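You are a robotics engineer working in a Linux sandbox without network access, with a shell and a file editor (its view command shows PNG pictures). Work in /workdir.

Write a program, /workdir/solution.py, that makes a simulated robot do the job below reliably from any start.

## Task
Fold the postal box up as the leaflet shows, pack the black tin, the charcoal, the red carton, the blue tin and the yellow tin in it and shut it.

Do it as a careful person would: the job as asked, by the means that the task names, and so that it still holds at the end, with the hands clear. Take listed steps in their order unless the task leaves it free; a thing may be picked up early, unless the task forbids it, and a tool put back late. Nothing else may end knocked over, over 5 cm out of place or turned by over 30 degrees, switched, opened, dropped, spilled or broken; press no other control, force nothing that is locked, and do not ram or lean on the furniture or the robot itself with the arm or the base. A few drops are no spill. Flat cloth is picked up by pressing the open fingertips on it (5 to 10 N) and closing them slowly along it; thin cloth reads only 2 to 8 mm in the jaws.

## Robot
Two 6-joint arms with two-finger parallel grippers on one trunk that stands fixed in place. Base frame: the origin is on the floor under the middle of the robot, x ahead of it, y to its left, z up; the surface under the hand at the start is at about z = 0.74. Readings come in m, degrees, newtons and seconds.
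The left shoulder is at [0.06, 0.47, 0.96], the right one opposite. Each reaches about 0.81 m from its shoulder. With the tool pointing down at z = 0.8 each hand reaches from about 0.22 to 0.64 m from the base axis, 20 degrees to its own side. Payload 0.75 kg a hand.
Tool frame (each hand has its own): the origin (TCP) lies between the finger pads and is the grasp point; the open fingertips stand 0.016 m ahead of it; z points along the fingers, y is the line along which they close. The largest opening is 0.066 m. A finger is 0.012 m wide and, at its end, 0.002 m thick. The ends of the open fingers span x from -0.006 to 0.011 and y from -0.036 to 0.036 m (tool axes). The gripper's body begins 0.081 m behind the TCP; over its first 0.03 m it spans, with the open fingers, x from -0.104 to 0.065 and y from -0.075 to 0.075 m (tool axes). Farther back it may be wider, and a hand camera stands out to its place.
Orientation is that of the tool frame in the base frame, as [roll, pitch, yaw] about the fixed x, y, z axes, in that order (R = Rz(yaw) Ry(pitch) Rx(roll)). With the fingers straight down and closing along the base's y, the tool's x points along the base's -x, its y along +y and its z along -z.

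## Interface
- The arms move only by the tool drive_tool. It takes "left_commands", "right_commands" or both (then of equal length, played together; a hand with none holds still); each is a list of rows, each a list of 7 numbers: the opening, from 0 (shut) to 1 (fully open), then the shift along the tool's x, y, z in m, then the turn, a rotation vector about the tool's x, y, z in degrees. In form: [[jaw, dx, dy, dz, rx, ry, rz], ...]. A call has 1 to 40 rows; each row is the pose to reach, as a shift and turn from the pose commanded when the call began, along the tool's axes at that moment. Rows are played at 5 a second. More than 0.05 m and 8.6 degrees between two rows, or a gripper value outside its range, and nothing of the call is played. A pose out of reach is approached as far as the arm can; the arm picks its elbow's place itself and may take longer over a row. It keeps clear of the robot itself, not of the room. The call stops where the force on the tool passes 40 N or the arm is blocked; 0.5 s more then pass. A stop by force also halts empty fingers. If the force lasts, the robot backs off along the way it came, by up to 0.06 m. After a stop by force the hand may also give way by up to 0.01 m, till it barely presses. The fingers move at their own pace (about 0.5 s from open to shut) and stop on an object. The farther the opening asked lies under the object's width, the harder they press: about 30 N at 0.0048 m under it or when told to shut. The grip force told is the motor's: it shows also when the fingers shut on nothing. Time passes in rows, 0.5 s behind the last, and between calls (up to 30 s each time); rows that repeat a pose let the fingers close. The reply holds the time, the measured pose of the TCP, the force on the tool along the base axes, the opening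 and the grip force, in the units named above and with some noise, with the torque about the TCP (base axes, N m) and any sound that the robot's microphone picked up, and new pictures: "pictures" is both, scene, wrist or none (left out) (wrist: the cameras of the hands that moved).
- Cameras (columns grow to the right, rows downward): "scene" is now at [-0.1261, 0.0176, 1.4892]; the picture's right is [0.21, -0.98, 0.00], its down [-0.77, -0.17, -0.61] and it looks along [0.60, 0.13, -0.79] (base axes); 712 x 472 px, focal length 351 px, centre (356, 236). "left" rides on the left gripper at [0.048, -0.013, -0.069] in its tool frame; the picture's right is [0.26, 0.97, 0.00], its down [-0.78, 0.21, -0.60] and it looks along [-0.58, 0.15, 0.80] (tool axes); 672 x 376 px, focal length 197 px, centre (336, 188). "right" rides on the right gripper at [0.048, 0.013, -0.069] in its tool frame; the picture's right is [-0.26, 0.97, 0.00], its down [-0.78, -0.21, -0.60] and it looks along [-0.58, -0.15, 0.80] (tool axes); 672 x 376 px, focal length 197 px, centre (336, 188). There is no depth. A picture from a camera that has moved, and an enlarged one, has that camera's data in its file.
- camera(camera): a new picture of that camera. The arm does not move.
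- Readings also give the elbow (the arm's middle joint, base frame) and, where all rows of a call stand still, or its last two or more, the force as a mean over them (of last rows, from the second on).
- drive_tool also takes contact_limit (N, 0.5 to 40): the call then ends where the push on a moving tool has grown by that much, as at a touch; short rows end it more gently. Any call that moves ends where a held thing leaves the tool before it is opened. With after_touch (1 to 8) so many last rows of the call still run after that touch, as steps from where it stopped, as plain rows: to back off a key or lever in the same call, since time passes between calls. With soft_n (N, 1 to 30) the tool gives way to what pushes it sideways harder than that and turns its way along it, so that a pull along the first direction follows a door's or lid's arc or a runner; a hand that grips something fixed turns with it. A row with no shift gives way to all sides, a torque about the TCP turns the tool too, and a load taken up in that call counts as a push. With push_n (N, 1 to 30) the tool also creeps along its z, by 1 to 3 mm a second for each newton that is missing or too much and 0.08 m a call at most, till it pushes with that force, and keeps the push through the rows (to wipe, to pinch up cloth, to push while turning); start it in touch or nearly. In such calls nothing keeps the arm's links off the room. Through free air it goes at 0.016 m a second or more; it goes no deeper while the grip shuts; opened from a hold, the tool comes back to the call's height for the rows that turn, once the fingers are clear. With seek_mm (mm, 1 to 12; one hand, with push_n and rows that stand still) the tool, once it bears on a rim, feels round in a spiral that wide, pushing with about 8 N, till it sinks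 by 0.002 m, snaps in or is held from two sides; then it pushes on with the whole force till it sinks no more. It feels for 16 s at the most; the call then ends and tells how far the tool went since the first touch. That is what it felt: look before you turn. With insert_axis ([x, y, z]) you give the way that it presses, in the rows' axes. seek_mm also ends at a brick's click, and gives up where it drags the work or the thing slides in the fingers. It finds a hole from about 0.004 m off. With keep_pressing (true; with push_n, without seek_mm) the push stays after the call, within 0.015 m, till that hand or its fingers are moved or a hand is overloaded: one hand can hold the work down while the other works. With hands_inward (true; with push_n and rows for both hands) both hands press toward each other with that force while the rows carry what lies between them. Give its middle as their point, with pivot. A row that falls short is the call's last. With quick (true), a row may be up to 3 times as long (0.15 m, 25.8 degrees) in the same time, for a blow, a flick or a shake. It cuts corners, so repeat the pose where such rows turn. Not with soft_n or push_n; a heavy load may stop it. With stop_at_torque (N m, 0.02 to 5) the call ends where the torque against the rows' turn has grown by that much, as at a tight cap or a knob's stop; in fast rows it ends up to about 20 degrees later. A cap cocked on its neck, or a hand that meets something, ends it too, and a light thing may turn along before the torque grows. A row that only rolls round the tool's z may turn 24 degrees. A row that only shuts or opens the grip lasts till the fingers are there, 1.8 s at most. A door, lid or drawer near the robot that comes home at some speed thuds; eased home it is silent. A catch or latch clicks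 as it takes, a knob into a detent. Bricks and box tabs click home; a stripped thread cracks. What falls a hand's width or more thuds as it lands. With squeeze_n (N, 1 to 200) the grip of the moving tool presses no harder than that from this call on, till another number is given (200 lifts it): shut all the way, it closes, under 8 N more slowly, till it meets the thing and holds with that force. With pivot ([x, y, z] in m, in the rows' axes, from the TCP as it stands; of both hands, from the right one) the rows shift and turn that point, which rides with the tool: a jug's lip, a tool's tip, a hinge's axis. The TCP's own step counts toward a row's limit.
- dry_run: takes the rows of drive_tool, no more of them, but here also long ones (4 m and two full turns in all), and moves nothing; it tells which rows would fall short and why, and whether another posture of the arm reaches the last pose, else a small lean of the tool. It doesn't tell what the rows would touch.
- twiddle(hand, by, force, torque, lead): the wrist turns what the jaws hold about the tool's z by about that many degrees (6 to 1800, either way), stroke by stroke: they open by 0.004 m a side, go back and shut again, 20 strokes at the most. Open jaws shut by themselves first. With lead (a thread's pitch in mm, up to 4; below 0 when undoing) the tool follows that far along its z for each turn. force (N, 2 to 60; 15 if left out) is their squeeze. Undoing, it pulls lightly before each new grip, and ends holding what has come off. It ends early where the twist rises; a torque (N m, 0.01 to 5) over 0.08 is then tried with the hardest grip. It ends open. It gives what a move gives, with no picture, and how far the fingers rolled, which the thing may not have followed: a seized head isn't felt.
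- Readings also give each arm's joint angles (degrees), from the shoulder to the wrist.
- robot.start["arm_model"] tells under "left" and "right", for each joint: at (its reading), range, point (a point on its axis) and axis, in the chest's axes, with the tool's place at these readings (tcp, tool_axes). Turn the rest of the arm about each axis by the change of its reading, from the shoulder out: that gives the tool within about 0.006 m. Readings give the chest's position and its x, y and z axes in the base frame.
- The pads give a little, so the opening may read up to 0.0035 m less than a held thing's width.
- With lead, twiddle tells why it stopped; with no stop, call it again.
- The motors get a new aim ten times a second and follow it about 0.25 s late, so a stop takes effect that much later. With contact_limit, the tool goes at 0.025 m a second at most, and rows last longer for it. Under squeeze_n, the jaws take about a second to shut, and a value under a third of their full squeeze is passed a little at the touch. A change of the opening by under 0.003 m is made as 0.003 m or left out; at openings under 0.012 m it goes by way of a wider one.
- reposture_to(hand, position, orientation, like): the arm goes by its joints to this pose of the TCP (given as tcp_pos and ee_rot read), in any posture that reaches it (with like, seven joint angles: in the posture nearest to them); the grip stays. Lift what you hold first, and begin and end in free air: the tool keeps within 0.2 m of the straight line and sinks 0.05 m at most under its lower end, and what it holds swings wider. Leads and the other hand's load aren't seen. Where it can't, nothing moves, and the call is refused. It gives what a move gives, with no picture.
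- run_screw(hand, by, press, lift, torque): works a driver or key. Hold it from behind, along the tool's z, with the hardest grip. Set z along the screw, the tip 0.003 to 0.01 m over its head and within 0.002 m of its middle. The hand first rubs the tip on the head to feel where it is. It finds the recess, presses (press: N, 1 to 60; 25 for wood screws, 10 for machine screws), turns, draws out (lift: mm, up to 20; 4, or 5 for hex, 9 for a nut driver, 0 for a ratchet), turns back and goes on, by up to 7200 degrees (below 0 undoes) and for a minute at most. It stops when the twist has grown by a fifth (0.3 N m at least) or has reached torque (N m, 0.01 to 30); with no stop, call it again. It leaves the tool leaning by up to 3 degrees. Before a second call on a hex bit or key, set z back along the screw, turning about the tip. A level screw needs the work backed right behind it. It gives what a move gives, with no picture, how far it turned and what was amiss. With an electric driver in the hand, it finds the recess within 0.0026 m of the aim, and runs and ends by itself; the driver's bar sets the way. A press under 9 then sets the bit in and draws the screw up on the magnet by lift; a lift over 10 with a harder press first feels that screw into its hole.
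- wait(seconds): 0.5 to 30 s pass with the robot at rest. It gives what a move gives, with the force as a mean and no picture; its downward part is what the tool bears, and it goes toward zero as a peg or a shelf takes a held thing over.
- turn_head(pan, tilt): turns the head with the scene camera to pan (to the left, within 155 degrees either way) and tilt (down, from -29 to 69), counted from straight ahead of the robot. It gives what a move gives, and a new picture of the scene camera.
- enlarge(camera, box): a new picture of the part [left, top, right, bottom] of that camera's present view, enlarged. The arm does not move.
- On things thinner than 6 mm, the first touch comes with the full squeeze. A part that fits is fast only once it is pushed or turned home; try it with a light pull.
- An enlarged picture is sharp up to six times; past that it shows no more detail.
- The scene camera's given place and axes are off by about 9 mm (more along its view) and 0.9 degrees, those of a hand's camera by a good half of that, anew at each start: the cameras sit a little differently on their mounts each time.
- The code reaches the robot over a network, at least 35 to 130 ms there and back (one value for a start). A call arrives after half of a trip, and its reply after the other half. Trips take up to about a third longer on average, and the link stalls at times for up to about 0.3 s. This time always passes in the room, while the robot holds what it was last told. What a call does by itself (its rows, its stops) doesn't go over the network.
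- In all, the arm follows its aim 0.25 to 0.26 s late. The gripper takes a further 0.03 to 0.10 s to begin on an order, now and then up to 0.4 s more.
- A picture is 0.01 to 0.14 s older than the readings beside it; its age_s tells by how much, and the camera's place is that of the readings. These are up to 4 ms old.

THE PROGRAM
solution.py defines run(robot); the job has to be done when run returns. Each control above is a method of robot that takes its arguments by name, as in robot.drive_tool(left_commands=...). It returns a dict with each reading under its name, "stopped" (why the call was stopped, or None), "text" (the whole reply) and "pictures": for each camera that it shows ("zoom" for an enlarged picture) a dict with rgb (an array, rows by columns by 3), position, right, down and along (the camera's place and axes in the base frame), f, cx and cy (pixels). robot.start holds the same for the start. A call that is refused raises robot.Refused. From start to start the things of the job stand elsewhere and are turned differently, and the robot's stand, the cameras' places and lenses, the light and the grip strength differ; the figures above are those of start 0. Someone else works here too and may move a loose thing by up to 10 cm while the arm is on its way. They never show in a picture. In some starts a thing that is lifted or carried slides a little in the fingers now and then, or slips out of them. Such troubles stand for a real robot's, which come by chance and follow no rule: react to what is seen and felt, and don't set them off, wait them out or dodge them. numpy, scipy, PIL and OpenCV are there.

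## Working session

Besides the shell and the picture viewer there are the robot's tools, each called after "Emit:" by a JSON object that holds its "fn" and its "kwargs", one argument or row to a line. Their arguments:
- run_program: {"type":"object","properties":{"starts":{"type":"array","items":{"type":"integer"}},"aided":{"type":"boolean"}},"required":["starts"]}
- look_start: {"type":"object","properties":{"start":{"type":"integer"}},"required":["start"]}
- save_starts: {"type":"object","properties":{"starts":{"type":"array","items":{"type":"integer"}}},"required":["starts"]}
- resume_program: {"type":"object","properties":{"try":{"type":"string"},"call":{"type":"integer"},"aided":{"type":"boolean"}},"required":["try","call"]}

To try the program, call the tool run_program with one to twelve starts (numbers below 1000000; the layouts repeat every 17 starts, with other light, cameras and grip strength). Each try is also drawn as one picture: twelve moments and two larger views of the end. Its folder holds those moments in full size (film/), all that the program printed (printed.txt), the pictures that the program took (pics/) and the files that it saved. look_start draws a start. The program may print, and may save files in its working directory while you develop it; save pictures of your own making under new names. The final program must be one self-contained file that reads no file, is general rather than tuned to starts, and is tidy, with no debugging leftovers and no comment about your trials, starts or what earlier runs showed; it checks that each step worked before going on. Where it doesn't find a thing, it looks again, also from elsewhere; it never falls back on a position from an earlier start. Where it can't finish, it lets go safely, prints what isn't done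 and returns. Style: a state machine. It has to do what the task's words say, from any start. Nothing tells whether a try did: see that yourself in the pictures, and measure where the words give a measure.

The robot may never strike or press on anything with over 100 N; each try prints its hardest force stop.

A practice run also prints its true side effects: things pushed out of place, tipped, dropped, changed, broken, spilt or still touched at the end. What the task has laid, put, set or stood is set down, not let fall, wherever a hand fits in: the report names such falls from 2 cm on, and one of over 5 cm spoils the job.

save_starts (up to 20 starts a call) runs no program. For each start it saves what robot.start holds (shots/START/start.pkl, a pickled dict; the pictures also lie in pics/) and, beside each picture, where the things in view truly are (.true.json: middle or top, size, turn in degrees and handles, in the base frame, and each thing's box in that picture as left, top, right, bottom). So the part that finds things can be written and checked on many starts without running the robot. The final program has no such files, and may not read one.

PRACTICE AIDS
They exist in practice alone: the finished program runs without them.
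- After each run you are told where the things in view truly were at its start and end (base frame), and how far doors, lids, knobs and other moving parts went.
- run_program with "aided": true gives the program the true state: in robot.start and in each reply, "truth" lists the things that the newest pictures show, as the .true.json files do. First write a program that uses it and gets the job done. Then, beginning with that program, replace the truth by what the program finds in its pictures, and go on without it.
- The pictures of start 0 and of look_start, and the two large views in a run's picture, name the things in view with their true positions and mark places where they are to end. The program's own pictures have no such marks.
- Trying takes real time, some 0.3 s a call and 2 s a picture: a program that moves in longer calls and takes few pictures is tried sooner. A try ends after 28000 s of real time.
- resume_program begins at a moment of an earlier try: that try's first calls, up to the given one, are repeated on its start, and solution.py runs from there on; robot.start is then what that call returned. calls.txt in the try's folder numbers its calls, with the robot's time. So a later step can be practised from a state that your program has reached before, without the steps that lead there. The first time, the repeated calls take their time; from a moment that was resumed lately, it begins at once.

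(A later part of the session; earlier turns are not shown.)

View /tmp/a.png

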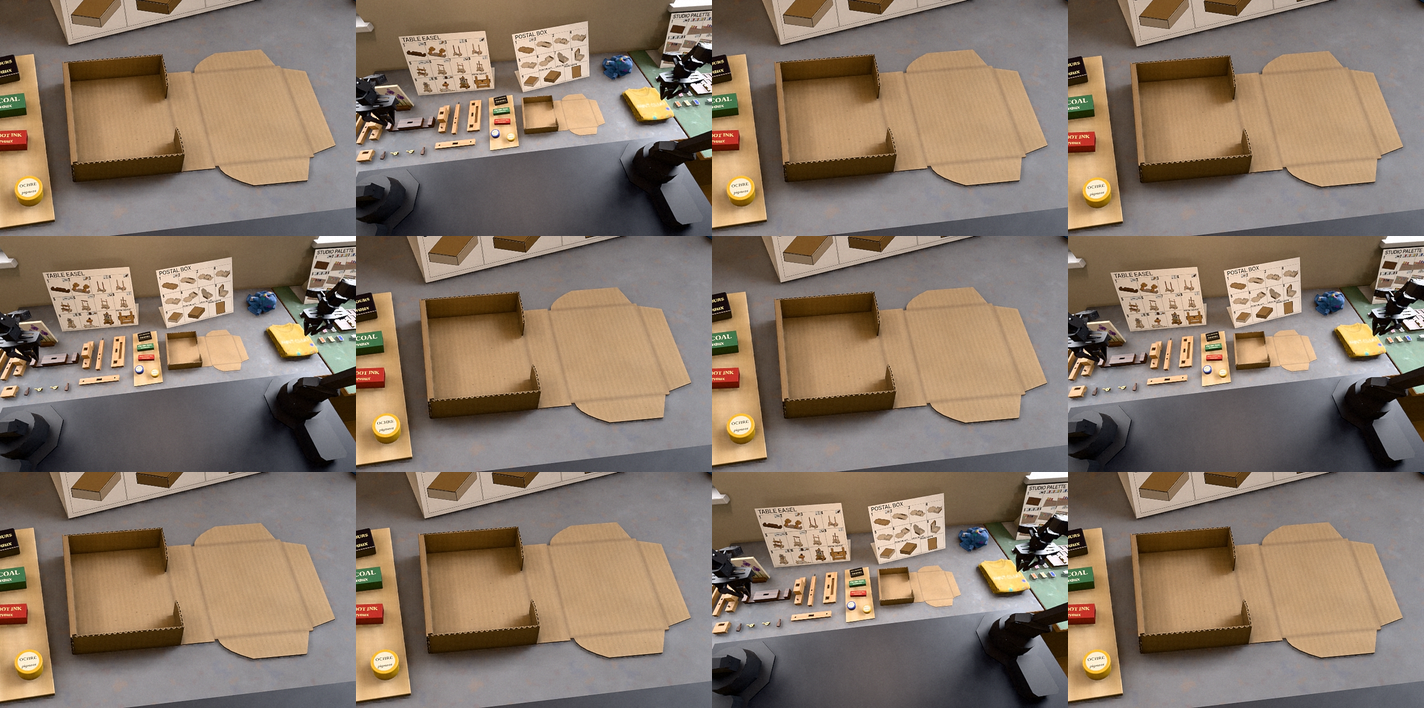

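```bash
cd /workdir && cat src/z_run.py
```

```text
# ------------------------------------------------------------------- the job

# A step of the job: `place` is where the box best stands for it, and `plan` fits it to a place of the box, or fails.
# A fold also has `act` to carry the plan out, the `outcomes` that it may leave, and the creases that are `loose` in it.
Step = namedtuple('Step', 'name place plan act outcomes loose', defaults=[None, [{}], {}])
SWEPT = {'front': 51, 'top': 51, 'inner': 7}
TRIES = 5


def side_name(s):
    return 'near' if s == NEAR else 'far'


def side_step(box, s):
    """Each of a side's steps wants a place that will do for the ones after it, while there is a hold to move it by."""
    side, ear, name = ('side', s), ('ear', s, BACK), f'{side_name(s)} side'
    place = Place(0.445, -0.175, 184) if s == NEAR else Place(0.375, -0.185, 165)

    def wrench(rig, box):
        plan_side(s, rig, box.but({side: 28}))
        plan_side(s, rig, box.but({side: 55}))
        return plan_wrench(s, rig, box)

    def lift(rig, box):
        if box['side', -s] > 70:
            wrench(rig, box.but({ear: 28}))
        return plan_lift(s, rig, box)

    if box[side] > 42:
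        return Step(f'fold the {name} up', place, partial(plan_side, s), fold_side,
                    [{side: 89, ear: -8, ('ear', s, FRONT): -15}], {side: (18, 110), ear: (-30, 60)})
    if box[side] > 18:
        return Step(f'raise the {name}', place, partial(plan_side, s), fold_side,
                    [{side: 55}], {side: (0, 80), ear: (-5, 60)})
    if box[ear] > 15:
        return Step(f'bend the {name}', place, wrench, wrench_side, [{side: 29}], {side: (0, 40), ear: (0, 60)})
    return Step(f'lift the back ear of the {name}', place, lift, lift_ear, [{ear: 28}], {ear: (0, 60)})


def ear_step(s, t):
    return Step(f'fold in the {side_name(s)} {"back" if t == BACK else "front"} ear', Place(0.372, -0.195, 180),
                partial(plan_ear, s, t), fold_ear, [{('ear', s, t): 0.585 * EAR_TWIST[t]}], {('ear', s, t): (-30, 110)})


def wing_step(s):
    place = Place(0.395, -0.125, 180) if s == NEAR else Place(0.38, -0.12, 162)
    return Step(f'fold in the {side_name(s)} wing', place, partial(plan_wing, s), twist,
                [{('wing', s): 91}], {'back': (20, 90), ('wing', s): (0, 110)})


SWEEP_STEP = Step('fold the front wall up', Place(0.39, -0.16, 180), plan_sweep, sweep_front,
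                  [SWEPT], {'front': (0, 75), 'top': (0, 75)})
TUCK_STEP = Step('fold the inner wall down', Place(0.39, -0.105, 178), plan_tuck, tuck_front,
                 [TUCKED], {'front': (15, 75), 'inner': (0, 75)})
SEAT_STEP = Step('press the tabs home', Place(0.39, -0.12, 180), plan_seat, seat_front)
RAISE_STEP = Step('fold the back wall up', Place(0.395, -0.125, 180), plan_raise, raise_lid,
                  [{'back': 44, 'lid': 10}], {'back': (0, 90), 'lid': (0, 40)})
FLAP_STEP = Step('fold the flap in', Place(0.39, -0.12, 172), plan_flap, twist,
                 [{'flap': 65}], {'back': (20, 90), 'flap': (0, 110)})
RESEAT_STEP = SEAT_STEP._replace(name='press the tabs home again, as holding the wall loosens them')
SHUT_STEP = Step('shut the lid', Place(0.385, -0.1, 182), plan_shut, shut_lid,
                 [{'back': 89, 'lid': 91, 'flap': 87}], {'back': (35, 92), 'lid': (0, 96)})
PACKING_PLACE = Place(0.355, -0.04, 186, margin=0.002, overhang=0.024)


class Job:
    """The state machine. Each state is a method that returns the next one; a Setback leads to `recover`."""

    def __init__(self, robot):
        self.rig = Rig(robot)
        self.sight = Sight(self.rig)
        self.tries, self.setbacks, self.seatings, self.folded = Counter(), 0, 0, False
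        self.step, self.plan, self.guesses, self.loose = None, None, [], {}
        self.packed = {}
        self.after_setback = 'find_box'

    def run(self, state='find_box'):
        while state:
            try:
                state = getattr(self, state)()
            except (Setback, ValueError, cv2.error) as setback:
                print(f'setback: {setback}')
                state = 'recover' if self.attempt('recover', 8 * TRIES) else 'give_up'

    def attempt(self, what, most=TRIES):
        """Count a try; false once there have been too many."""
        self.tries[what] += 1
        return self.tries[what] <= most

    def park(self):
        self.rig.right.park()
        self.rig.left.park()

    def next_fold(self):
        """The leaflet's first step that the box still lacks before it can be packed."""
        box, clicked = self.rig.box, self.rig.clicks > 0
        flat = sorted((s for s in (NEAR, FAR) if box['side', s] < 70),
                      key=lambda s: self.tries['no room', side_step(box, s).name])
        if flat:
            begun = [s for s in flat if box['side', s] > 18 or box['ear', s, BACK] > 15]
            ready = [s for s in flat if self.plan_for(side_step(box, s))]
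            return side_step(box, (begun or ready or flat)[0])
        if box['front'] < 30 and box['top'] < 30:
            for s, t in itertools.product((NEAR, FAR), (BACK, FRONT)):
                if box['ear', s, t] < 65:
                    return ear_step(s, t)
            return SWEEP_STEP
        if box['inner'] < 80 or not clicked and self.tries[TUCK_STEP.name] <= self.seatings:
            return TUCK_STEP
        if not clicked or not self.seatings:
            return SEAT_STEP
        if box['back'] < 28:
            return RAISE_STEP
        for s in (NEAR, FAR):
            if box['wing', s] < 75:
                return wing_step(s)
        if box['flap'] < 45:
            return FLAP_STEP
        return None if self.tries[RESEAT_STEP.name] else RESEAT_STEP

    def place_for(self, step):
        """Where a step is best done. Each time that no room was found for it, less is asked for."""
        slack = 0.006 * self.tries['no room', step.name]
        return step.place._replace(margin=step.place.margin - slack, overhang=step.place.overhang + slack)

    def plan_for(self, step):
        """The step's plan for the box where it stands, if there is one."""
        with suppress(Setback):
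            if overhang(self.rig, self.rig.box) < self.place_for(step).overhang + 0.008:
                return step.plan(self.rig, self.rig.box)
        return None

    def heed(self, doubt):
        """Whether to stop for a doubt about a good. One that keeps coming back is overruled every third time."""
        self.tries[doubt] += 1
        return self.tries[doubt] % 3 > 0

    def is_packed(self, good):
        """Whether a good has been set down in the box and still lies there."""
        box = self.rig.box
        return (good.name in self.packed and clear_of_walls(box, good)
                and np.linalg.norm(box.local(good.centre) - self.packed[good.name]) < 0.014)

    # The states.

    def find_box(self):
        if not self.attempt('find the box'):
            return 'give_up'
        self.park()
        self.sight.find_blank()
        self.sight.map_table()
        return 'measure_arms'

    def measure_arms(self):
        self.sight.calibrate(self.rig.right, 14)
        self.sight.calibrate(self.rig.left, 12)
        self.sight.map_table()
        self.after_setback, self.guesses = 'look_round', [self.rig.box]
        return 'decide'

    def look(self):
        """See what the last step has done to the box. The more setbacks in a row, the less the guesses count."""
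        self.park()
        head_start = 50 / max(1, self.setbacks) ** 2
        self.guesses, self.loose = [self.sight.survey(self.guesses, self.loose, head_start)], {}
        return 'decide'

    def look_round(self):
        """After a setback, a good may be what was in the way."""
        self.look()
        if not self.folded:
            with suppress(Setback):
                self.sight.find_goods()
        return 'decide'

    def decide(self):
        if self.step is SHUT_STEP:
            return None if self.rig.box['back'] + self.rig.box['lid'] > 172 else 'fold'
        self.step = self.next_fold()
        self.folded = self.step is None
        return 'find_goods' if self.folded else 'fold'

    def fold(self):
        step, box = self.step, self.rig.box
        plan = self.plan_for(step)
        if plan is None:
            return 'move_box'
        if not self.attempt(step.name):
            return 'give_up'
        self.guesses, self.loose = [box, *map(box.but, step.outcomes)], step.loose
        step.act(self.rig, *plan)
        self.guesses, self.setbacks = self.guesses[1:] + self.guesses[:1], 0
        self.seatings += step is SEAT_STEP
        return 'look'

    def move_box(self):
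        rig, step = self.rig, self.step
        if not self.attempt(('move', step.name), TRIES + 1):
            return 'give_up'
        choice = choose_place(rig, self.place_for(step), step.plan)
        if choice is None:
            self.tries['no room', step.name] += 1
            return 'decide'
        goal, move, *how = choice
        self.guesses, self.loose = [goal, rig.box], step.loose
        move(rig, goal, *how)
        self.loose, self.setbacks = {}, 0
        rig.goods = {name: carried(good, rig.box, goal) for name, good in rig.goods.items()}
        return 'look'

    def find_goods(self):
        self.sight.find_goods()
        return 'choose_good'

    def choose_good(self):
        """Go on with the first good that isn't packed.

        One that keeps failing waits till the others are out of its way. One that fell into the box and offers no grip
        stays there.
        """
        goods = sorted(self.rig.goods.values(), key=lambda good: self.tries[f'pack the {good.name}'] > 2 * TRIES)
        for good in goods:
            name = f'pack the {good.name}'
            if self.is_packed(good) or self.rig.covers(good) or not self.attempt(name, 4 * TRIES):
                continue
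            if pairs := ways_to_pack(self.rig, good):
                self.step = Step(name, PACKING_PLACE, partial(plan_good, pairs))
                self.plan = self.plan_for(self.step)
                return 'move_box' if self.attempt('bring the box to the goods', 1) or not self.plan else 'reach'
        if not all(map(self.rig.box.holds, goods)):
            raise Setback('a good offers no grip')
        self.step = SHUT_STEP
        return 'fold'

    def reach(self):
        take = self.plan[0]
        name = take.good.name
        reach_for(self.rig.left, take)
        seen = self.sight.at_hand(take.good)
        if seen is None and self.heed(('gone', name)):
            raise Setback(f'the {name} is not where it was')
        if seen and not lies_ready(take, seen) and self.heed(('shifted', name)):
            self.rig.goods[name] = seen
            return 'choose_good'
        return 'pack'

    def pack(self):
        arm, (take, put) = self.rig.left, self.plan
        name = take.good.name
        self.packed.pop(name, None)
        grip_good(arm, take)
        before = self.sight.hand_view(arm)
        carry_good(arm, take, put)
        same = sameness(before, self.sight.hand_view(arm), take.good)
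        print('     at hand same', round(same, 2), take[2:], put.lean)  # dev
        if same < 0.4 and self.heed(('slid', name)):
            raise Setback(f'the {name} has slid in the fingers')
        short = lower_good(arm, take, put)
        if short > 0.025 or short > 0.005 and self.heed(('blocked', name)):
            raise Setback(f'something is in the way of the {name}')
        leave_good(arm, put)
        self.rig.goods[name], self.packed[name] = put.good, self.rig.box.local(put.good.centre)
        return 'look'

    def recover(self):
        self.setbacks += 1
        self.rig.back_out()
        return self.after_setback

    def give_up(self):
        self.rig.back_out()
        for arm in (self.rig.right, self.rig.left):
            with suppress(Setback):
                arm.park()
        undone = [] if self.folded else ['folding the box up']
        undone += [f'packing the {name}' for name in GOODS if name not in self.packed]
        print(f'not done: {", ".join([*undone, "shutting the lid"])}')


def run(robot):
    Job(robot).run()
```

```bash
cd /workdir && cat src/e_sight.py
```

```text
def best_of(readings, enough=math.inf):
    """The best of some pairs of a fit and a thing. They are only taken till one fits well enough."""
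    best = -math.inf, None
    for reading in readings:
        best = max(best, reading, key=itemgetter(0))
        if best[0] > enough:
            break
    return best


class Sight:
    """The head's camera, set right by the flat blank, and the tracking of the box with it."""

    def __init__(self, rig):
        self.rig, self.pose, self.grey, self.whole = rig, (None, None), GREY, None

    def turn_to(self, pan, tilt):
        picture = self.rig.call('turn_head', pan=pan, tilt=tilt)['pictures']['scene']
        self.pose, self.grey = (None, None), table_colour(picture)
        self.whole = View(picture, self.grey)

    def wide(self):
        return View(self.rig.call('camera', camera='scene')['pictures']['scene'], self.grey, *self.pose)

    def close_up(self, points, margin):
        """An enlarged view that holds these points."""
        whole = self.whole if self.pose[0] is None else self.whole.seen_from(*self.pose)
        uv = whole.project(points)
        size = np.array(whole.rgb.shape[1::-1])
        half = size * min(0.5, ((np.ptp(uv, axis=0) / 2 + margin) / size).max())
        middle = np.clip((uv.min(axis=0) + uv.max(axis=0)) / 2, half, size - half)
        reply = self.rig.call('enlarge', camera='scene', box=[int(v) for v in (*(middle - half), *(middle + half))])
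        return View(reply['pictures']['zoom'], self.grey, *self.pose)

    def view_of(self, *boxes):
        return self.close_up(np.vstack([box.place(name, PANELS[name].outline) for box in boxes for name in PANELS]), 14)

    def read_box(self, likeness, box, loose):
        """Fit the box to a view; loose gives the range of each crease that may have turned, unless it is home."""
        view, lying = likeness.view, {'x': 0.02, 'y': 0.02, 'yaw': 5}
        loose = {name: limits for name, limits in loose.items() if box[name] < limits[1] + 10}
        square = TUCKED if box['inner'] > 80 else {}
        box, _ = fit_box([view], box.but(square), lying, (20, 14, 9, 6, 4, 3))
        if loose:
            box = best_angles(likeness, box, loose)
        folded = [name for name in PANELS if name in loose or abs(box[name]) > 3 and name not in square]
        return fit_box([view], box, {**lying, **dict.fromkeys(folded, 2)}, (5, 4, 3, 2, 2))[0]

    def best_reading(self, guesses, loose, head_start):
        """The box as it best explains a close view, from several guesses; and the share of its outline that fits."""
        least = {name: low for name, (low, _) in loose.items()}
        likeness = Likeness(self.view_of(*guesses, guesses[0].but(least)), guesses[0], head_start)
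        found = max((self.read_box(likeness, guess, loose) for guess in guesses), key=likeness)
        return likeness.view.agreement(found), found

    def survey(self, guesses, loose, head_start=0):
        """Find the box again, starting from how it may be: there, then all over the table, then from above."""
        fit, found = self.best_reading(guesses, loose, head_start)
        for look, enough in (self.wide, 0.55), (partial(self.view_from_above, guesses[0].centre), 0.38):
            with suppress(Setback):
                if fit < enough:
                    view = look()
                    moved = [find(view, guess, guess['yaw'] + np.arange(-60, 61, 4))[1] for guess in guesses]
                    fit, found = best_of([(fit, found), self.best_reading(moved, loose, head_start)])
        self.fit = fit  # dev
        if fit < 0.35:
            raise Setback('lost sight of the box')
        self.rig.box = found
        return found

    def hand_view(self, arm):
        picture = self.rig.call('camera', camera=arm.hand)['pictures'][arm.hand]
        return View(picture, arm.grey, *arm.camera_pose(arm.joints, picture))

    def view_round(self, centre, span):
        return self.close_up(centre + span * np.array([X + Y, X - Y, -X + Y, -X - Y]), 0)

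    def view_from_above(self, point):
        """What the left hand's camera sees of a place."""
        arm = self.rig.left
        if not arm.errors.any():
            raise Setback('the left arm has not been measured yet')
        ways = [tip_way(point + 0.13 * Z - d * outward(arm.hand, point), tool_axes(-X, 0, pitch), OPEN)
                for d in (0, 0.05, 0.1) for pitch in (20, 35)]
        ways = [way for way in ways if self.rig.room(way.p + HAND_POINTS @ way.R.T).min() > 0.02]
        arm.jump(arm.first_that_fits(lambda way: [way], ways))
        arm.grip(OPEN)
        view = self.hand_view(arm)
        arm.park()
        return view

    def stand(self, view, good):
        """The good moved along the line of sight till it stands on what lies under it."""
        def at(level):
            ray = good.centre - view.eye
            return good.at(view.eye + ray * (level + good.rise - view.eye[2]) / ray[2])

        return at(self.rig.level_under(at(TABLE + CARD)))

    def leanings(self, view, good):
        """How a long good that looks like this one may lean on the front wall, if it fell across it."""
        box, middle = self.rig.box, good(0, 0, good.height / 2)
        for roll, side, yaw in itertools.product((36, 42, 49, 57), (-1, 1), range(-45, 46, 15)):
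            leaning = good.but({'roll': side * roll, 'yaw': box['yaw'] + yaw})
            leaning = self.stand(view, leaning.at(middle - leaning.R[:, 2] * good.height / 2))
            if box['inner'] > 80 and not good.round and leaning.leans_on(box):
                yield leaning

    def read_good(self, view, good, span):
        """How well the good fits a view, and the good as it fits best; `span` is how far off it is likely to be.

        What has its colour but lies far both from its last place and from the box is something else.
        """
        view = view.looking_for(good.kind.colour)
        rest, readings = copy.copy(view), [fit_good(view, self.stand(view, good))]
        rest.mask, flat = view.mask.copy(), self.stand(view, good.but({'roll': 0}))
        for _ in range(3):
            if max(fit for fit, _ in readings) > 0.7:
                break
            score, patch = find(rest, flat, [flat['yaw']] if flat.round else flat['yaw'] + np.arange(-90, 90, 10), span)
            patch = self.stand(view, patch)
            if min(np.linalg.norm(patch.centre - thing.centre) for thing in (good, self.rig.box)) < 0.3:
                postures = [*patch.postures(), *self.leanings(view, patch)]
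                readings += [(0.6 * score, patch), *(fit_good(view, posture) for posture in postures)]
            cv2.fillConvexPoly(rest.mask, cv2.convexHull(view.project(patch.pieces()[0]).astype(np.int32)), 0)
        print('     fits', good.name, np.round([r[0] for r in readings], 2)) if len(readings) > 1 else None  # dev
        return best_of(readings)

    def find_good(self, good, view):
        """Look for a good in this view, then farther round where it was, then from above."""
        def readings():
            yield self.read_good(view, good, 0.3)
            for span in (0.2, 0.35):
                yield self.read_good(self.view_round(good.centre, span), good, 0.4)
            for point in good.centre, self.rig.box.centre:
                with suppress(Setback):
                    yield self.read_good(self.view_from_above(point), good, 0.4)

        fit, found = best_of(readings(), 0.45)
        if fit < 0.25:
            raise Setback(f'the {good.name} is not to be seen')
        self.rig.goods[good.name] = found

    def find_goods(self):
        """The goods outside the box and on top come first. One that another covers stays where it was."""
        goods = sorted(self.rig.goods.values(), key=lambda good: (self.rig.box.holds(good), -good['z']))
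        view = self.close_up(np.array([good.centre + 0.08 * d for good in goods for d in (X + Y, -X - Y)]), 0)
        for good in goods:
            if not self.rig.covers(good):
                self.find_good(good, view)

    def at_hand(self, good):
        """A good as the left hand's camera shows it at the fingers; None if it is not to be made out there."""
        colour = black_or_glaring if good.name == 'black tin' else good.kind.colour
        view = self.hand_view(self.rig.left).looking_for(colour)
        fit, found = best_of(fit_good(view, posture.at(good(0, y))) for posture in good.postures()
                             for y in (0, 0.01, -0.01, 0.02, -0.02, 0.03, -0.03))
        print('     at hand', round(fit, 2), (good.local(found.centre) * 1000).round(1), round(found['yaw'] - good['yaw']))  # dev
        return found if fit > 0.4 else None

    def map_table(self):
        """Find the goods, the ones of a rare colour first, and all else that stands round the flat blank."""
        rig, wide = self.rig, self.wide()
        middle = rig.goods.get('red carton') or best_of(
            find(wide.looking_for(GOODS[name].colour), Good({'name': name, **WORKSPACE, 'yaw': 180}),
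                 range(90, 270, 10), 0.6) for name in ('charcoal', 'red carton'))[1]
        view = self.view_round(middle.centre, 0.22)
        for name in GOODS:
            self.find_good(Good({'name': name, 'x': middle['x'], 'y': middle['y'], 'z': BOARD, 'yaw': 180}), view)
        rig.table = Table(wide, rig.box, rig.goods.values())

    def set_by(self, view, seen, box):
        """Set the head's camera right by a blank whose true place is known."""
        view = fit_camera(self.whole, view, seen, box)
        self.pose = view.eye, view.R
        print('   set by', seen.centre, box.centre, view.eye - self.whole.eye, to_rotvec(view.R @ self.whole.R.T))  # dev
        if np.linalg.norm(self.survey([box], {}).centre - box.centre) > 0.002:
            raise Setback('the head\'s pictures do not agree')

    def find_blank(self):
        flat = Box({**WORKSPACE, 'yaw': 0})
        for pan, tilt in ((-8, 55), (-25, 50), (10, 50)):
            self.turn_to(pan, tilt)
            score, box = best_of(find(view, flat, range(0, 360, 4)) for view in self.whole.zoomed(flat.centre, 0.04, 3))
            if score > 0.45:
                view, box = fit_blank(self.view_of(box), box)
                with suppress(Setback):
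                    return self.set_by(view, box, box)
        raise Setback('found no flat box')

    def calibration_ways(self, arm, box, count):
        """Varied poses from which the hand's camera looks at the blank."""
        picture = self.rig.call('camera', camera=arm.hand)['pictures'][arm.hand]
        gaze = arm.read()[1].T @ picture['along']
        dice, ways = np.random.default_rng(0), []
        span, aim = ((-0.15, 0.2), box(0, 0.03)) if arm.hand == 'right' else ((-0.36, 0.05), box(0, -0.08))
        for _ in range(20000):
            spot = box(*dice.uniform((-0.14, span[0], 0.06), (0.14, span[1], 0.13)))
            heading, side = (turn(Z, a) @ X for a in dice.uniform(0, 360, 2))
            way = tip_way(spot, turn(side, dice.uniform(0, 45)) @ tool_axes(heading), OPEN)
            ray = way.R @ gaze
            if (ray[2] < -0.6 and np.linalg.norm(spot - ray * (spot[2] + 0.06 - TABLE) / ray[2] - aim) < 0.14
                    and self.rig.room(way.p + HAND_POINTS @ way.R.T).min() > 0.03
                    and arm.strain([way], np.eye(3)) < -4):
                ways.append(way)
                if len(ways) == count:
                    break
        return sorted(ways, key=lambda way: arm.joints_for(way, None, np.eye(3))[5])

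    def calibrate(self, arm, count):
        """Learn from the flat blank how far an arm is from its readings. The right arm also sets the head's camera."""
        box, shots, first = self.rig.box, [], arm is self.rig.right
        for way in self.calibration_ways(arm, box, count):
            with suppress(Setback):
                arm.jump(way, flip=np.eye(3))
                self.rig.call('wait', seconds=0.5)
                picture = self.rig.call('camera', camera=arm.hand)['pictures'][arm.hand]
                shots.append((arm.joints, picture))
        arm.park()
        view = self.view_of(box)
        if len(shots) < 6 or np.linalg.norm(self.read_box(Likeness(view, box), box, {}).centre - box.centre) > 0.002:
            raise Setback('the box was moved while the arm was being measured')
        arm.grey = card_colour([picture for _, picture in shots], box) / CARD_ON_TABLE
        errors, fitted, agreements = fit_arm(arm, shots, box, first)
        print('agree', np.round(agreements, 2))  # dev
        if np.median(agreements) < 0.6:
            raise Setback(f'the {arm.hand} hand\'s pictures do not agree')
        arm.errors = errors
        if first:
            self.set_by(view, box, fitted)
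```

```bash
cd /workdir && cat src/h_front.py; cat dev/h1.py
```

```text
# ----------------------------------------------------------- the front wall
# The right hand lifts the box by a side so that a finger of the left hand gets under the front strip and sweeps it
# up and over. Then the left hand pushes the strip down inside the box, straddles the wall and squeezes the tabs home.

# The angles of the strip's three creases, and the force that it takes to hold them.
SWEEP = [(16, 3, 3, 2), (35, 6, 5, 3), (50, 8, 6, 4), (65, 10, 7, 5), (80, 11, 8, 6), (90, 15, 9, 8), (90, 30, 10, 8),
         (90, 48, 11, 9), (90, 66, 12, 10), (90, 84, 13, 11)]
SPRING_BACK = [(88, 72, 10, 8), (78, 64, 6, 5), (66, 56, 3, 2), (52, 48, 0, 0), (40, 40, 0, 0)]
TUCK = [(66, 56, 3, 2), (78, 66, 6, 5), (88, 80, 10, 8), (90, 90, 13, 11), (90, 92, 24, 12), (90, 90, 38, 9),
        (90, 86, 54, 6), (90, 80, 70, 4), (90, 74, 88, 2), (90, 70, 104, 0)]
DOUBLE_WALL, ROLL_UP, ROLL_DOWN = 0.0096, 6.5, -8
HOLDS = [(NEAR, 0.025, 20), (NEAR, 0.04, 20), (NEAR, 0.03, 30), (NEAR, 0.02, 38)]


def on_strip(box, x, along, front, top, inner, force):
    """A spot on the outside of the inner wall, and the push there."""
    strip = box.but({'front': front, 'top': top, 'inner': inner})
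    return strip.on('inner', x, INNER_Y - along, -CARD / 2), force * strip.frame('inner')[0][:, 2]


def keep_off_plate(*boxes):
    """The robot's plate overhangs the table; card that is raised under it gets caught."""
    for box in boxes:
        x, _, z = np.vstack(box.pieces()).T
        if ((x < PLATE_EDGE - 0.004) & (z > TABLE + 0.05)).any():
            raise Setback('the card is too near the robot')


def hoisted(box, share=1.0):
    return box.but({'z': TABLE + 0.06 * share, 'roll': -6.5 * share})


def sweep_ways(box, x, heading):
    """The lower fingertip goes in under the strip, along SWEEP, and back out."""
    R, ways = tool_axes(turn(Z, heading) @ box.y, 47), []
    for stage in SWEEP + SPRING_BACK:
        spot, push = on_strip(box, x, 0.025, *stage)
        ways.append(tip_way(spot, R, OPEN, -1, push))
    first = ways[0]._replace(wrench=NO_WRENCH)
    return [shifted(first, -0.065 * box.y + 0.04 * Z), shifted(first, -0.045 * box.y + 0.004 * Z), first, *ways,
            shifted(ways[-1], 0.05 * Z - 0.03 * box.y)]


def righting_ways(box, x, pitch):
    """The fingers go round a strip that is hooked over already, and the outer one pushes the front wall up."""
    R = tool_axes(box.y, 30, pitch)

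    def at(angle, opening, force):
        strip = box.but({'front': angle})
        spot = strip.on('front', x, -HALF_Y - 0.036, -CARD / 2)
        return tip_way(spot, R, opening, -1, force * strip.frame('front')[0][:, 2])

    start = shifted(at(box['front'], OPEN, 0), -0.012 * R[:, 1])
    return [shifted(start, -0.06 * R[:, 2]), start, at(70, OPEN, 3), at(90, OPEN, 7), at(90, 0.045, 7)]


def tuck_ways(box, x, pitch):
    """The front fingertip pushes the strip over and down; the other finger closes in on the wall from outside."""
    start, _ = on_strip(box, x, 0.033, box['front'], box['top'], box['inner'], 0)
    ways = [tip_way(start - 0.022 * box.y + h * Z, tool_axes(box.y, 10, pitch), OPEN, 1) for h in (0.05, 0)]
    hooked = box['top'] + box['inner'] > 85
    for stage in TUCK:
        spot, push = on_strip(box, x, 0.033, *stage)
        lean = np.interp(stage[2], (38, 88), (10, -2))
        gap = (spot - box(0, -HALF_Y - CARD / 2)) @ box.y / cos(lean)
        opening = gap if hooked else min(OPEN, gap + np.interp(stage[2], (10, 13, 24, 38), (0.03, 0.02, 0.006, 0)))
        pinching = np.interp(stage[2], (22, 60), (0, 1))
        ways.append(tip_way(spot, tool_axes(box.y, lean, pitch), opening, 1, push - pinching * (push @ box.y) * box.y,
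                            opening - 0.003 * pinching))
    if hooked:
        ways[:5] = righting_ways(box, x, pitch)
    return ways + [rolled(ways[-1], box, ROLL_DOWN, 8)]


def rolled(way, box, angle, force=0, ask=0.0):
    """The fingers rolled about the wall that they hold; over 0 this lifts the inner one."""
    return tip_way(way.p + way.R @ TIP, turn(box.x, angle) @ way.R, 0, force=-force * Z, ask=ask)


def plan_pair(rig, box, ways_for, options, holds, places):
    """The left hand's waypoints and flip, and how the right one holds the box at each of these places meanwhile."""
    left, right = rig.left, rig.right

    def held(hold):
        return [hold_way(box, *hold, force=12), hold_way(box, *hold, rise=0.065), *[hold_way(b, *hold) for b in places]]

    holds = [hold for hold in holds if right.can(held(hold), NOBODY)]
    for option in options if holds else ():
        ways = ways_for(box, *option)
        for flip in FLIPS:
            if left.strain(ways[::2], flip, NOBODY) <= 0:
                beside = left.body_along(ways[::2], flip)
                for hold in holds:
                    if right.can(held(hold), beside):
                        return ways, flip, hold, beside
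    raise Setback('the front wall is out of reach')


def plan_sweep(rig, box):
    keep_off_plate(hoisted(box))
    return plan_pair(rig, box, sweep_ways, itertools.product((0.065, 0.045), (22, 10, 34)), HOLDS, [hoisted(box)])


def plan_tuck(rig, box):
    return plan_pair(rig, box, tuck_ways, itertools.product((0.015, -0.015, 0.035), (10, 20, 30, 38)),
                     [*HOLDS, (FAR, 0.03, 15)], [])


def sweep_front(rig, ways, flip, hold, beside):
    left, right, box = rig.left, rig.right, rig.box
    entry, sweep, back = ways[:3], ways[3:3 + len(SWEEP)], ways[3 + len(SWEEP):]
    left.jump(entry[0], flip=flip)
    take_side(right, box, *hold, beside=beside)
    right.move(*[hold_way(hoisted(box, k), *hold) for k in steps(0, 1, 0.2)])
    left.move(*entry, entry[-1], step=0.015)
    show(left, 'under')
    right.move(*[hold_way(hoisted(box, k), *hold, force=12 * (1 - k)) for k in steps(1, 0, 0.125)])
    left.move(*sweep, step=0.006)
    rig.call('wait', seconds=5)
    show(left, 'over')
    left.move(*back, step=0.012)
    show(left, 'back')
    leave_side(right)


def squeeze_wall(arm, box):
    """Close on the double wall. Rolling one way lifts the tabs over the floor, rolling back sinks them.

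    The sloping inner wall drives the fingers up, so they go down again before each new grip.
    """
    R, level, sinkings = arm.way.R, (arm.way.p + arm.way.R @ TIP)[2], 0
    for again in range(10):
        rise, roll = arm.tip()[2] - level, ROLL_UP if sinkings else 0
        if again or rise > 0.007:
            way = tip_way(arm.tip() - max(0, rise - 0.002) * Z, R, 0)
            arm.grip(arm.opening + 0.005)
            arm.move(*[rolled(way, box, roll, ask=arm.way.opening)] * 2, step=0.004, twist=3)
            show(arm, 'again')
        arm.grip(0, 4)
        way = tip_way(arm.tip(), R, 0)
        if arm.opening > DOUBLE_WALL + 0.0012:
            arm.move(*[rolled(way, box, a) for a in (*steps(roll, ROLL_UP, 1.5), *[ROLL_UP] * 12)])
            show(arm, 'rolled up')
        if arm.opening < DOUBLE_WALL - 0.003:
            break
        if arm.opening <= DOUBLE_WALL + 0.0012:
            arm.move(*[rolled(way, box, a, 8) for a in (*steps(ROLL_UP, ROLL_DOWN, 1.5), *[ROLL_DOWN] * 6)])
            show(arm, 'rolled down')
            arm.move(arm.way._replace(wrench=NO_WRENCH))
            sinkings += 1
            if arm.rig.clicks or sinkings == 3:
                return
    raise Setback('the tabs did not go into their slots')


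def tuck_front(rig, ways, flip, hold, beside):
    left, right, box = rig.left, rig.right, rig.box
    take_side(right, box, *hold, beside=beside)
    right.move(hold_way(box, *hold, force=6), hold_way(box, *hold, force=12))
    left.jump(ways[0], flip=flip)
    left.move(*ways[:2], step=0.015)
    left.move(*ways[2:6], step=0.005)
    show(left, 'over')
    left.move(*ways[6:9], step=0.003)
    show(left, 'half')
    left.move(*ways[9:-1], step=0.003)
    show(left, 'down')
    squeeze_wall(left, box)
    left.grip(0.022)
    left.shift(0.08 * Z)
    leave_side(right)


def seat_ways(box, heading, force):
    """The flat back of the lower finger on top of the wall."""
    R = tool_axes(turn(Z, heading) @ box.y, 52)
    return [tip_way(box(0.015, -0.062, 0.0504 + rise), R, OPEN, -1, push * unit(0.25 * box.y - Z))
            for rise, push in ((0.04, 0), (0.004, 0), (0, force / 3), (0, force / 1.5), (0, force))]


def plan_seat(rig, box):
    """Tabs that have not clicked yet need the harder push."""
    force = 20 if rig.clicks else 27
    return rig.left.first_that_fits(list, [seat_ways(box, heading, force) for heading in (10, 20, 0)]),


def seat_front(rig, ways):
    arm = rig.left
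    arm.jump(ways[0], ways)
    show(arm, 'before')
    arm.move(*ways, *ways[-1:] * 12, step=0.015)
    show(arm, 'seated')
    arm.move(*ways[::-1], step=0.015)
    show(arm, 'after')
exec(open('/workdir/dev/fake.py').read())
def draw(view,box,k=1):
    im=cv2.resize(view.rgb.clip(0,255).astype(np.uint8),None,fx=k,fy=k,interpolation=cv2.INTER_CUBIC)[:,:,::-1].copy()
    for u,v in view.outline(box,box.edges(view.eye)):
        if abs(u)<5000 and abs(v)<5000: cv2.circle(im,(int((u+0.5)*k*16-8),int((v+0.5)*k*16-8)),20,(0,0,255),-1,cv2.LINE_AA,4)
    return im
def sheet(ims,cols=2,path='/tmp/a.png'):
    h=max(i.shape[0] for i in ims); w=max(i.shape[1] for i in ims); rows=(len(ims)+cols-1)//cols; W=np.zeros((h*rows,w*cols,3),np.uint8)
    for i,m in enumerate(ims): W[i//cols*h:i//cols*h+m.shape[0],i%cols*w:i%cols*w+m.shape[1]]=m
    cv2.imwrite(path,W)
def desc(b): return f"{b.centre[:2].round(3)} {b['yaw']:.1f} "+' '.join(f"{short(n)}={b[n]:.0f}" for n in PANELS if abs(b[n])>1)
def why(arm,ways,flip,beside=None):
    q=None; out=[]
    beside = arm.other.body(arm.other.joints) if beside is None else beside
    for i,way in enumerate(ways):
        last,q=q,arm.joints_for(way,None,flip); aim=q+arm.load_of(q,way); p,R=forward(arm.hand,q); x,_,z=(p+HAND_POINTS@R.T).T
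        d={'lo%d'%(JOINT_RANGE[:,0]-aim).argmax():(JOINT_RANGE[:,0]-aim).max(),'hi%d'%(aim-JOINT_RANGE[:,1]).argmax():(aim-JOINT_RANGE[:,1]).max(),'straight':STRAIGHT_WRIST-least_bend(q if last is None else last,q),
           'jump':0 if last is None else np.abs(q-last)[[3,5]].max()-190,'plate':1000*np.minimum(PLATE_EDGE-x,PLATE_TOP-z).max(),'lee':-1000*arm.rig.leeway(way,flip),'apart':1000*(APART-cdist(arm.body(q),beside).min())}
        out+=[(k,round(v,1),i) for k,v in d.items() if v>0]
    best={}
    for k,v,i in out:
        if v>best.get(k,(0,))[0]: best[k]=(v,i)
    return ' '.join(f'{k}={v:.0f}@{i}' for k,(v,i) in best.items()) or 'ok'
```

```bash
cd /workdir && cat dev/fake.py | head -80; ls runs/106_start226; sed -n 300,480p runs/106_start226/calls.txt | cut -c1-160; ls runs/106_start226/pics | tail -60
```

```text
import glob,pickle,time,json,sys
from PIL import Image
for f in sorted(glob.glob('/workdir/src/*.py')): exec(compile(open(f).read(),f,'exec'))
_p=print
RESUME=''; exec(open('/workdir/dev/dbg.py').read()); print=_p
np.set_printoptions(precision=3, suppress=True, linewidth=200)
def load(run,tag='',i=-1):
    d=pickle.load(open(sorted(glob.glob(f'/workdir/runs/{run}*/ck_*{tag}*.pkl'))[i],'rb'))
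    job=Job(_Start(None,d)); restore(job,d); return job
def loadpic(f):
    d=json.load(open(f[:-4]+'.json')); d['rgb']=np.array(Image.open(f).convert('RGB')); return d
def things(s,cam='scene'):
    T=json.load(open(f'/workdir/shots/{s}/pics/000_{cam}.true.json')); T=T['things'] if isinstance(T,dict) else T
    return {t['name']:t for t in T}
def fake_job(s):
    """a job at start s as after calibration, from the truth"""
    d=pickle.load(open(sorted(glob.glob('/workdir/runs/069_start25/ck_*cal*.pkl'))[-1],'rb'))
    job=Job(_Start(None,d)); rig=job.rig; T=things(s); t=T['postal box']
    for a in (rig.left,rig.right): a.errors=np.zeros(18); a.errors[11]=-0.011
    rig.box=Box({'x':t['centre'][0],'y':t['centre'][1],'yaw':t['yaw']})
    p=loadpic(f'/workdir/shots/{s}/pics/000_scene.png'); w=View(p,table_colour(p)); w=fit_camera(w,w,rig.box,rig.box)
    for n in GOODS:
        for cam in ('scene','left','right'):
            if n in things(s,cam): t=things(s,cam)[n]; break
        rig.goods[n]=Good({'name':n,'x':t['centre'][0],'y':t['centre'][1],'z':BOARD,'yaw':t['yaw']+(90 if t['size'][0]>t['size'][1]+.005 else 0)})
    m=cv2.morphologyEx((w.smooth.max(axis=2)<75).astype(np.uint8),cv2.MORPH_CLOSE,np.ones((11,11),np.uint8)); m=cv2.dilate(m,np.ones((9,9),np.uint8))
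    P=w.on_level(np.dstack(np.indices(m.shape)[::-1]),TABLE); by=np.mean([g['y'] for g in rig.goods.values()])
    w.smooth[(m>0)&(P[...,0]>0.4)&(P[...,0]<0.6)&(P[...,1]<by-0.085)&(P[...,1]>by-0.62)]=128; w.smooth=cv2.medianBlur(w.smooth,3)
    rig.table=Table(w,rig.box,rig.goods.values()); job.wide=w
    return job
UP={('side',1):84,('side',-1):84}; EARS={**UP,**{('ear',s,t):84 for s in (1,-1) for t in (1,-1)}}
TRAY={**EARS,**TUCKED}; OPENBOX={**TRAY,'back':44,'lid':10,('wing',1):91,('wing',-1):91,'flap':65}
def fmap(title,fn,vals={},yaws=(160,180,200),xs=np.arange(0.34,0.481,0.02),ys=(-0.06,-0.10,-0.14,-0.18,-0.22,-0.26,-0.30)):
    print(title,' x=',xs.round(2),yaws); t0=time.time()
    for y in ys:
        row=[]
        for yaw in yaws:
            r=''
            for x in xs:
                try: k=fn(Box({'x':x,'y':y,'yaw':yaw,**vals})); r+=k if isinstance(k,str) else '#'
                except Setback as e: r+='.' if 'reach' in str(e) else '-'
            row.append(r)
        print('  y=%.2f'%y,'   '.join(row))
    print('  %.0f ms each'%((time.time()-t0)*1000/len(ys)/len(xs)/len(yaws)))
calls.txt
film
film.png
pics
printed.txt
solution.py
300 550.2 s reposture_to
301 552.5 s reposture_to
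302 554.6 s drive_tool
303 556.0 s drive_tool
304 557.6 s drive_tool
305 560.1 s drive_tool
306 562.3 s drive_tool
307 568.8 s drive_tool
308 574.3 s wait
309 577.8 s drive_tool
310 578.6 s drive_tool
311 579.8 s drive_tool
312 581.0 s drive_tool
313 583.4 s reposture_to
314 585.3 s reposture_to
315 585.4 s enlarge
316 589.3 s reposture_to
317 591.3 s drive_tool
318 592.7 s drive_tool
319 595.2 s drive_tool
320 596.0 s drive_tool
321 597.2 s drive_tool
322 598.4 s drive_tool
323 600.8 s reposture_to
324 601.0 s enlarge
325 603.2 s reposture_to
326 605.2 s drive_tool
327 606.7 s drive_tool
328 607.7 s drive_tool
329 610.0 s reposture_to
330 611.6 s drive_tool
331 616.8 s drive_tool
332 618.8 s drive_tool
333 620.2 s drive_tool
334 621.6 s drive_tool
335 625.6 s drive_tool
336 626.9 s drive_tool
337 628.6 s drive_tool
338 629.4 s reposture_to
339 630.9 s drive_tool
340 634.9 s drive_tool
341 638.8 s drive_tool
342 639.6 s drive_tool
343 640.8 s drive_tool
344 642.2 s drive_tool
345 643.0 s drive_tool
346 644.2 s drive_tool
347 645.5 s drive_tool
348 647.4 s reposture_to
349 650.2 s reposture_to
350 650.3 s enlarge
351 651.0 s camera
352 651.3 s enlarge
353 653.9 s reposture_to
354 655.9 s drive_tool
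355 657.3 s drive_tool
356 658.6 s drive_tool
357 660.9 s reposture_to
358 662.5 s drive_tool
359 669.5 s drive_tool
360 671.6 s drive_tool
361 673.0 s drive_tool
362 674.4 s drive_tool
363 678.2 s drive_tool
364 679.4 s drive_tool
365 680.7 s drive_tool
366 681.9 s drive_tool
367 682.7 s drive_tool
368 685.1 s drive_tool
369 686.3 s drive_tool
370 688.3 s reposture_to
371 691.0 s reposture_to
372 691.1 s enlarge
373 691.8 s camera
374 692.0 s enlarge
375 694.7 s reposture_to
376 696.7 s drive_tool
377 698.1 s drive_tool
378 699.1 s drive_tool
379 701.5 s reposture_to
380 703.1 s drive_tool
381 710.1 s drive_tool
382 712.1 s drive_tool
383 713.5 s drive_tool
384 715.0 s drive_tool
385 718.8 s drive_tool
386 719.6 s drive_tool
387 720.8 s drive_tool
388 722.2 s drive_tool
389 723.0 s drive_tool
390 724.2 s drive_tool
391 725.4 s drive_tool
392 727.4 s reposture_to
393 730.1 s reposture_to
394 730.2 s enlarge
395 731.0 s camera
396 731.3 s enlarge
397 734.0 s reposture_to
398 736.0 s drive_tool
399 737.4 s drive_tool
400 738.4 s drive_tool
401 740.8 s reposture_to
402 742.4 s drive_tool
403 749.2 s drive_tool
404 751.2 s drive_tool
405 752.6 s drive_tool
406 754.0 s drive_tool
407 757.9 s drive_tool
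408 758.7 s drive_tool
409 759.9 s drive_tool
410 761.1 s drive_tool
411 761.9 s drive_tool
412 763.1 s drive_tool
413 764.3 s drive_tool
414 766.3 s reposture_to
415 769.0 s reposture_to
416 769.1 s enlarge
417 769.9 s camera
418 770.2 s enlarge
419 772.9 s reposture_to
420 774.9 s drive_tool
421 776.3 s drive_tool
422 777.3 s drive_tool
423 779.7 s reposture_to
424 781.3 s drive_tool
425 788.4 s drive_tool
426 790.4 s drive_tool
427 791.9 s drive_tool
428 793.3 s drive_tool
429 797.1 s drive_tool
430 798.0 s drive_tool
431 799.2 s drive_tool
432 800.8 s drive_tool
433 801.6 s drive_tool
434 802.8 s drive_tool
435 804.1 s drive_tool
436 806.0 s reposture_to
437 808.7 s reposture_to
438 808.9 s enlarge
439 809.6 s camera
440 809.9 s enlarge
441 811.5 s reposture_to
442 812.3 s reposture_to
150_zoom.json
150_zoom.png
171_zoom.json
171_zoom.png
181_zoom.json
181_zoom.png
196_zoom.json
196_zoom.png
207_zoom.json
207_zoom.png
220_zoom.json
220_zoom.png
230_zoom.json
230_zoom.png
249_zoom.json
249_zoom.png
270_zoom.json
270_zoom.png
291_zoom.json
291_zoom.png
311_zoom.json
311_zoom.png
321_zoom.json
321_zoom.png
341_zoom.json
341_zoom.png
358_zoom.json
358_zoom.png
368_zoom.json
368_zoom.png
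395_zoom.json
395_zoom.png
396_scene.json
396_scene.png
397_zoom.json
397_zoom.png
418_zoom.json
418_zoom.png
419_scene.json
419_scene.png
420_zoom.json
420_zoom.png
441_zoom.json
441_zoom.png
442_scene.json
442_scene.png
443_zoom.json
443_zoom.png
463_zoom.json
463_zoom.png
464_scene.json
464_scene.png
465_zoom.json
465_zoom.png
485_zoom.json
485_zoom.png
486_scene.json
486_scene.png
487_zoom.json
487_zoom.png
```

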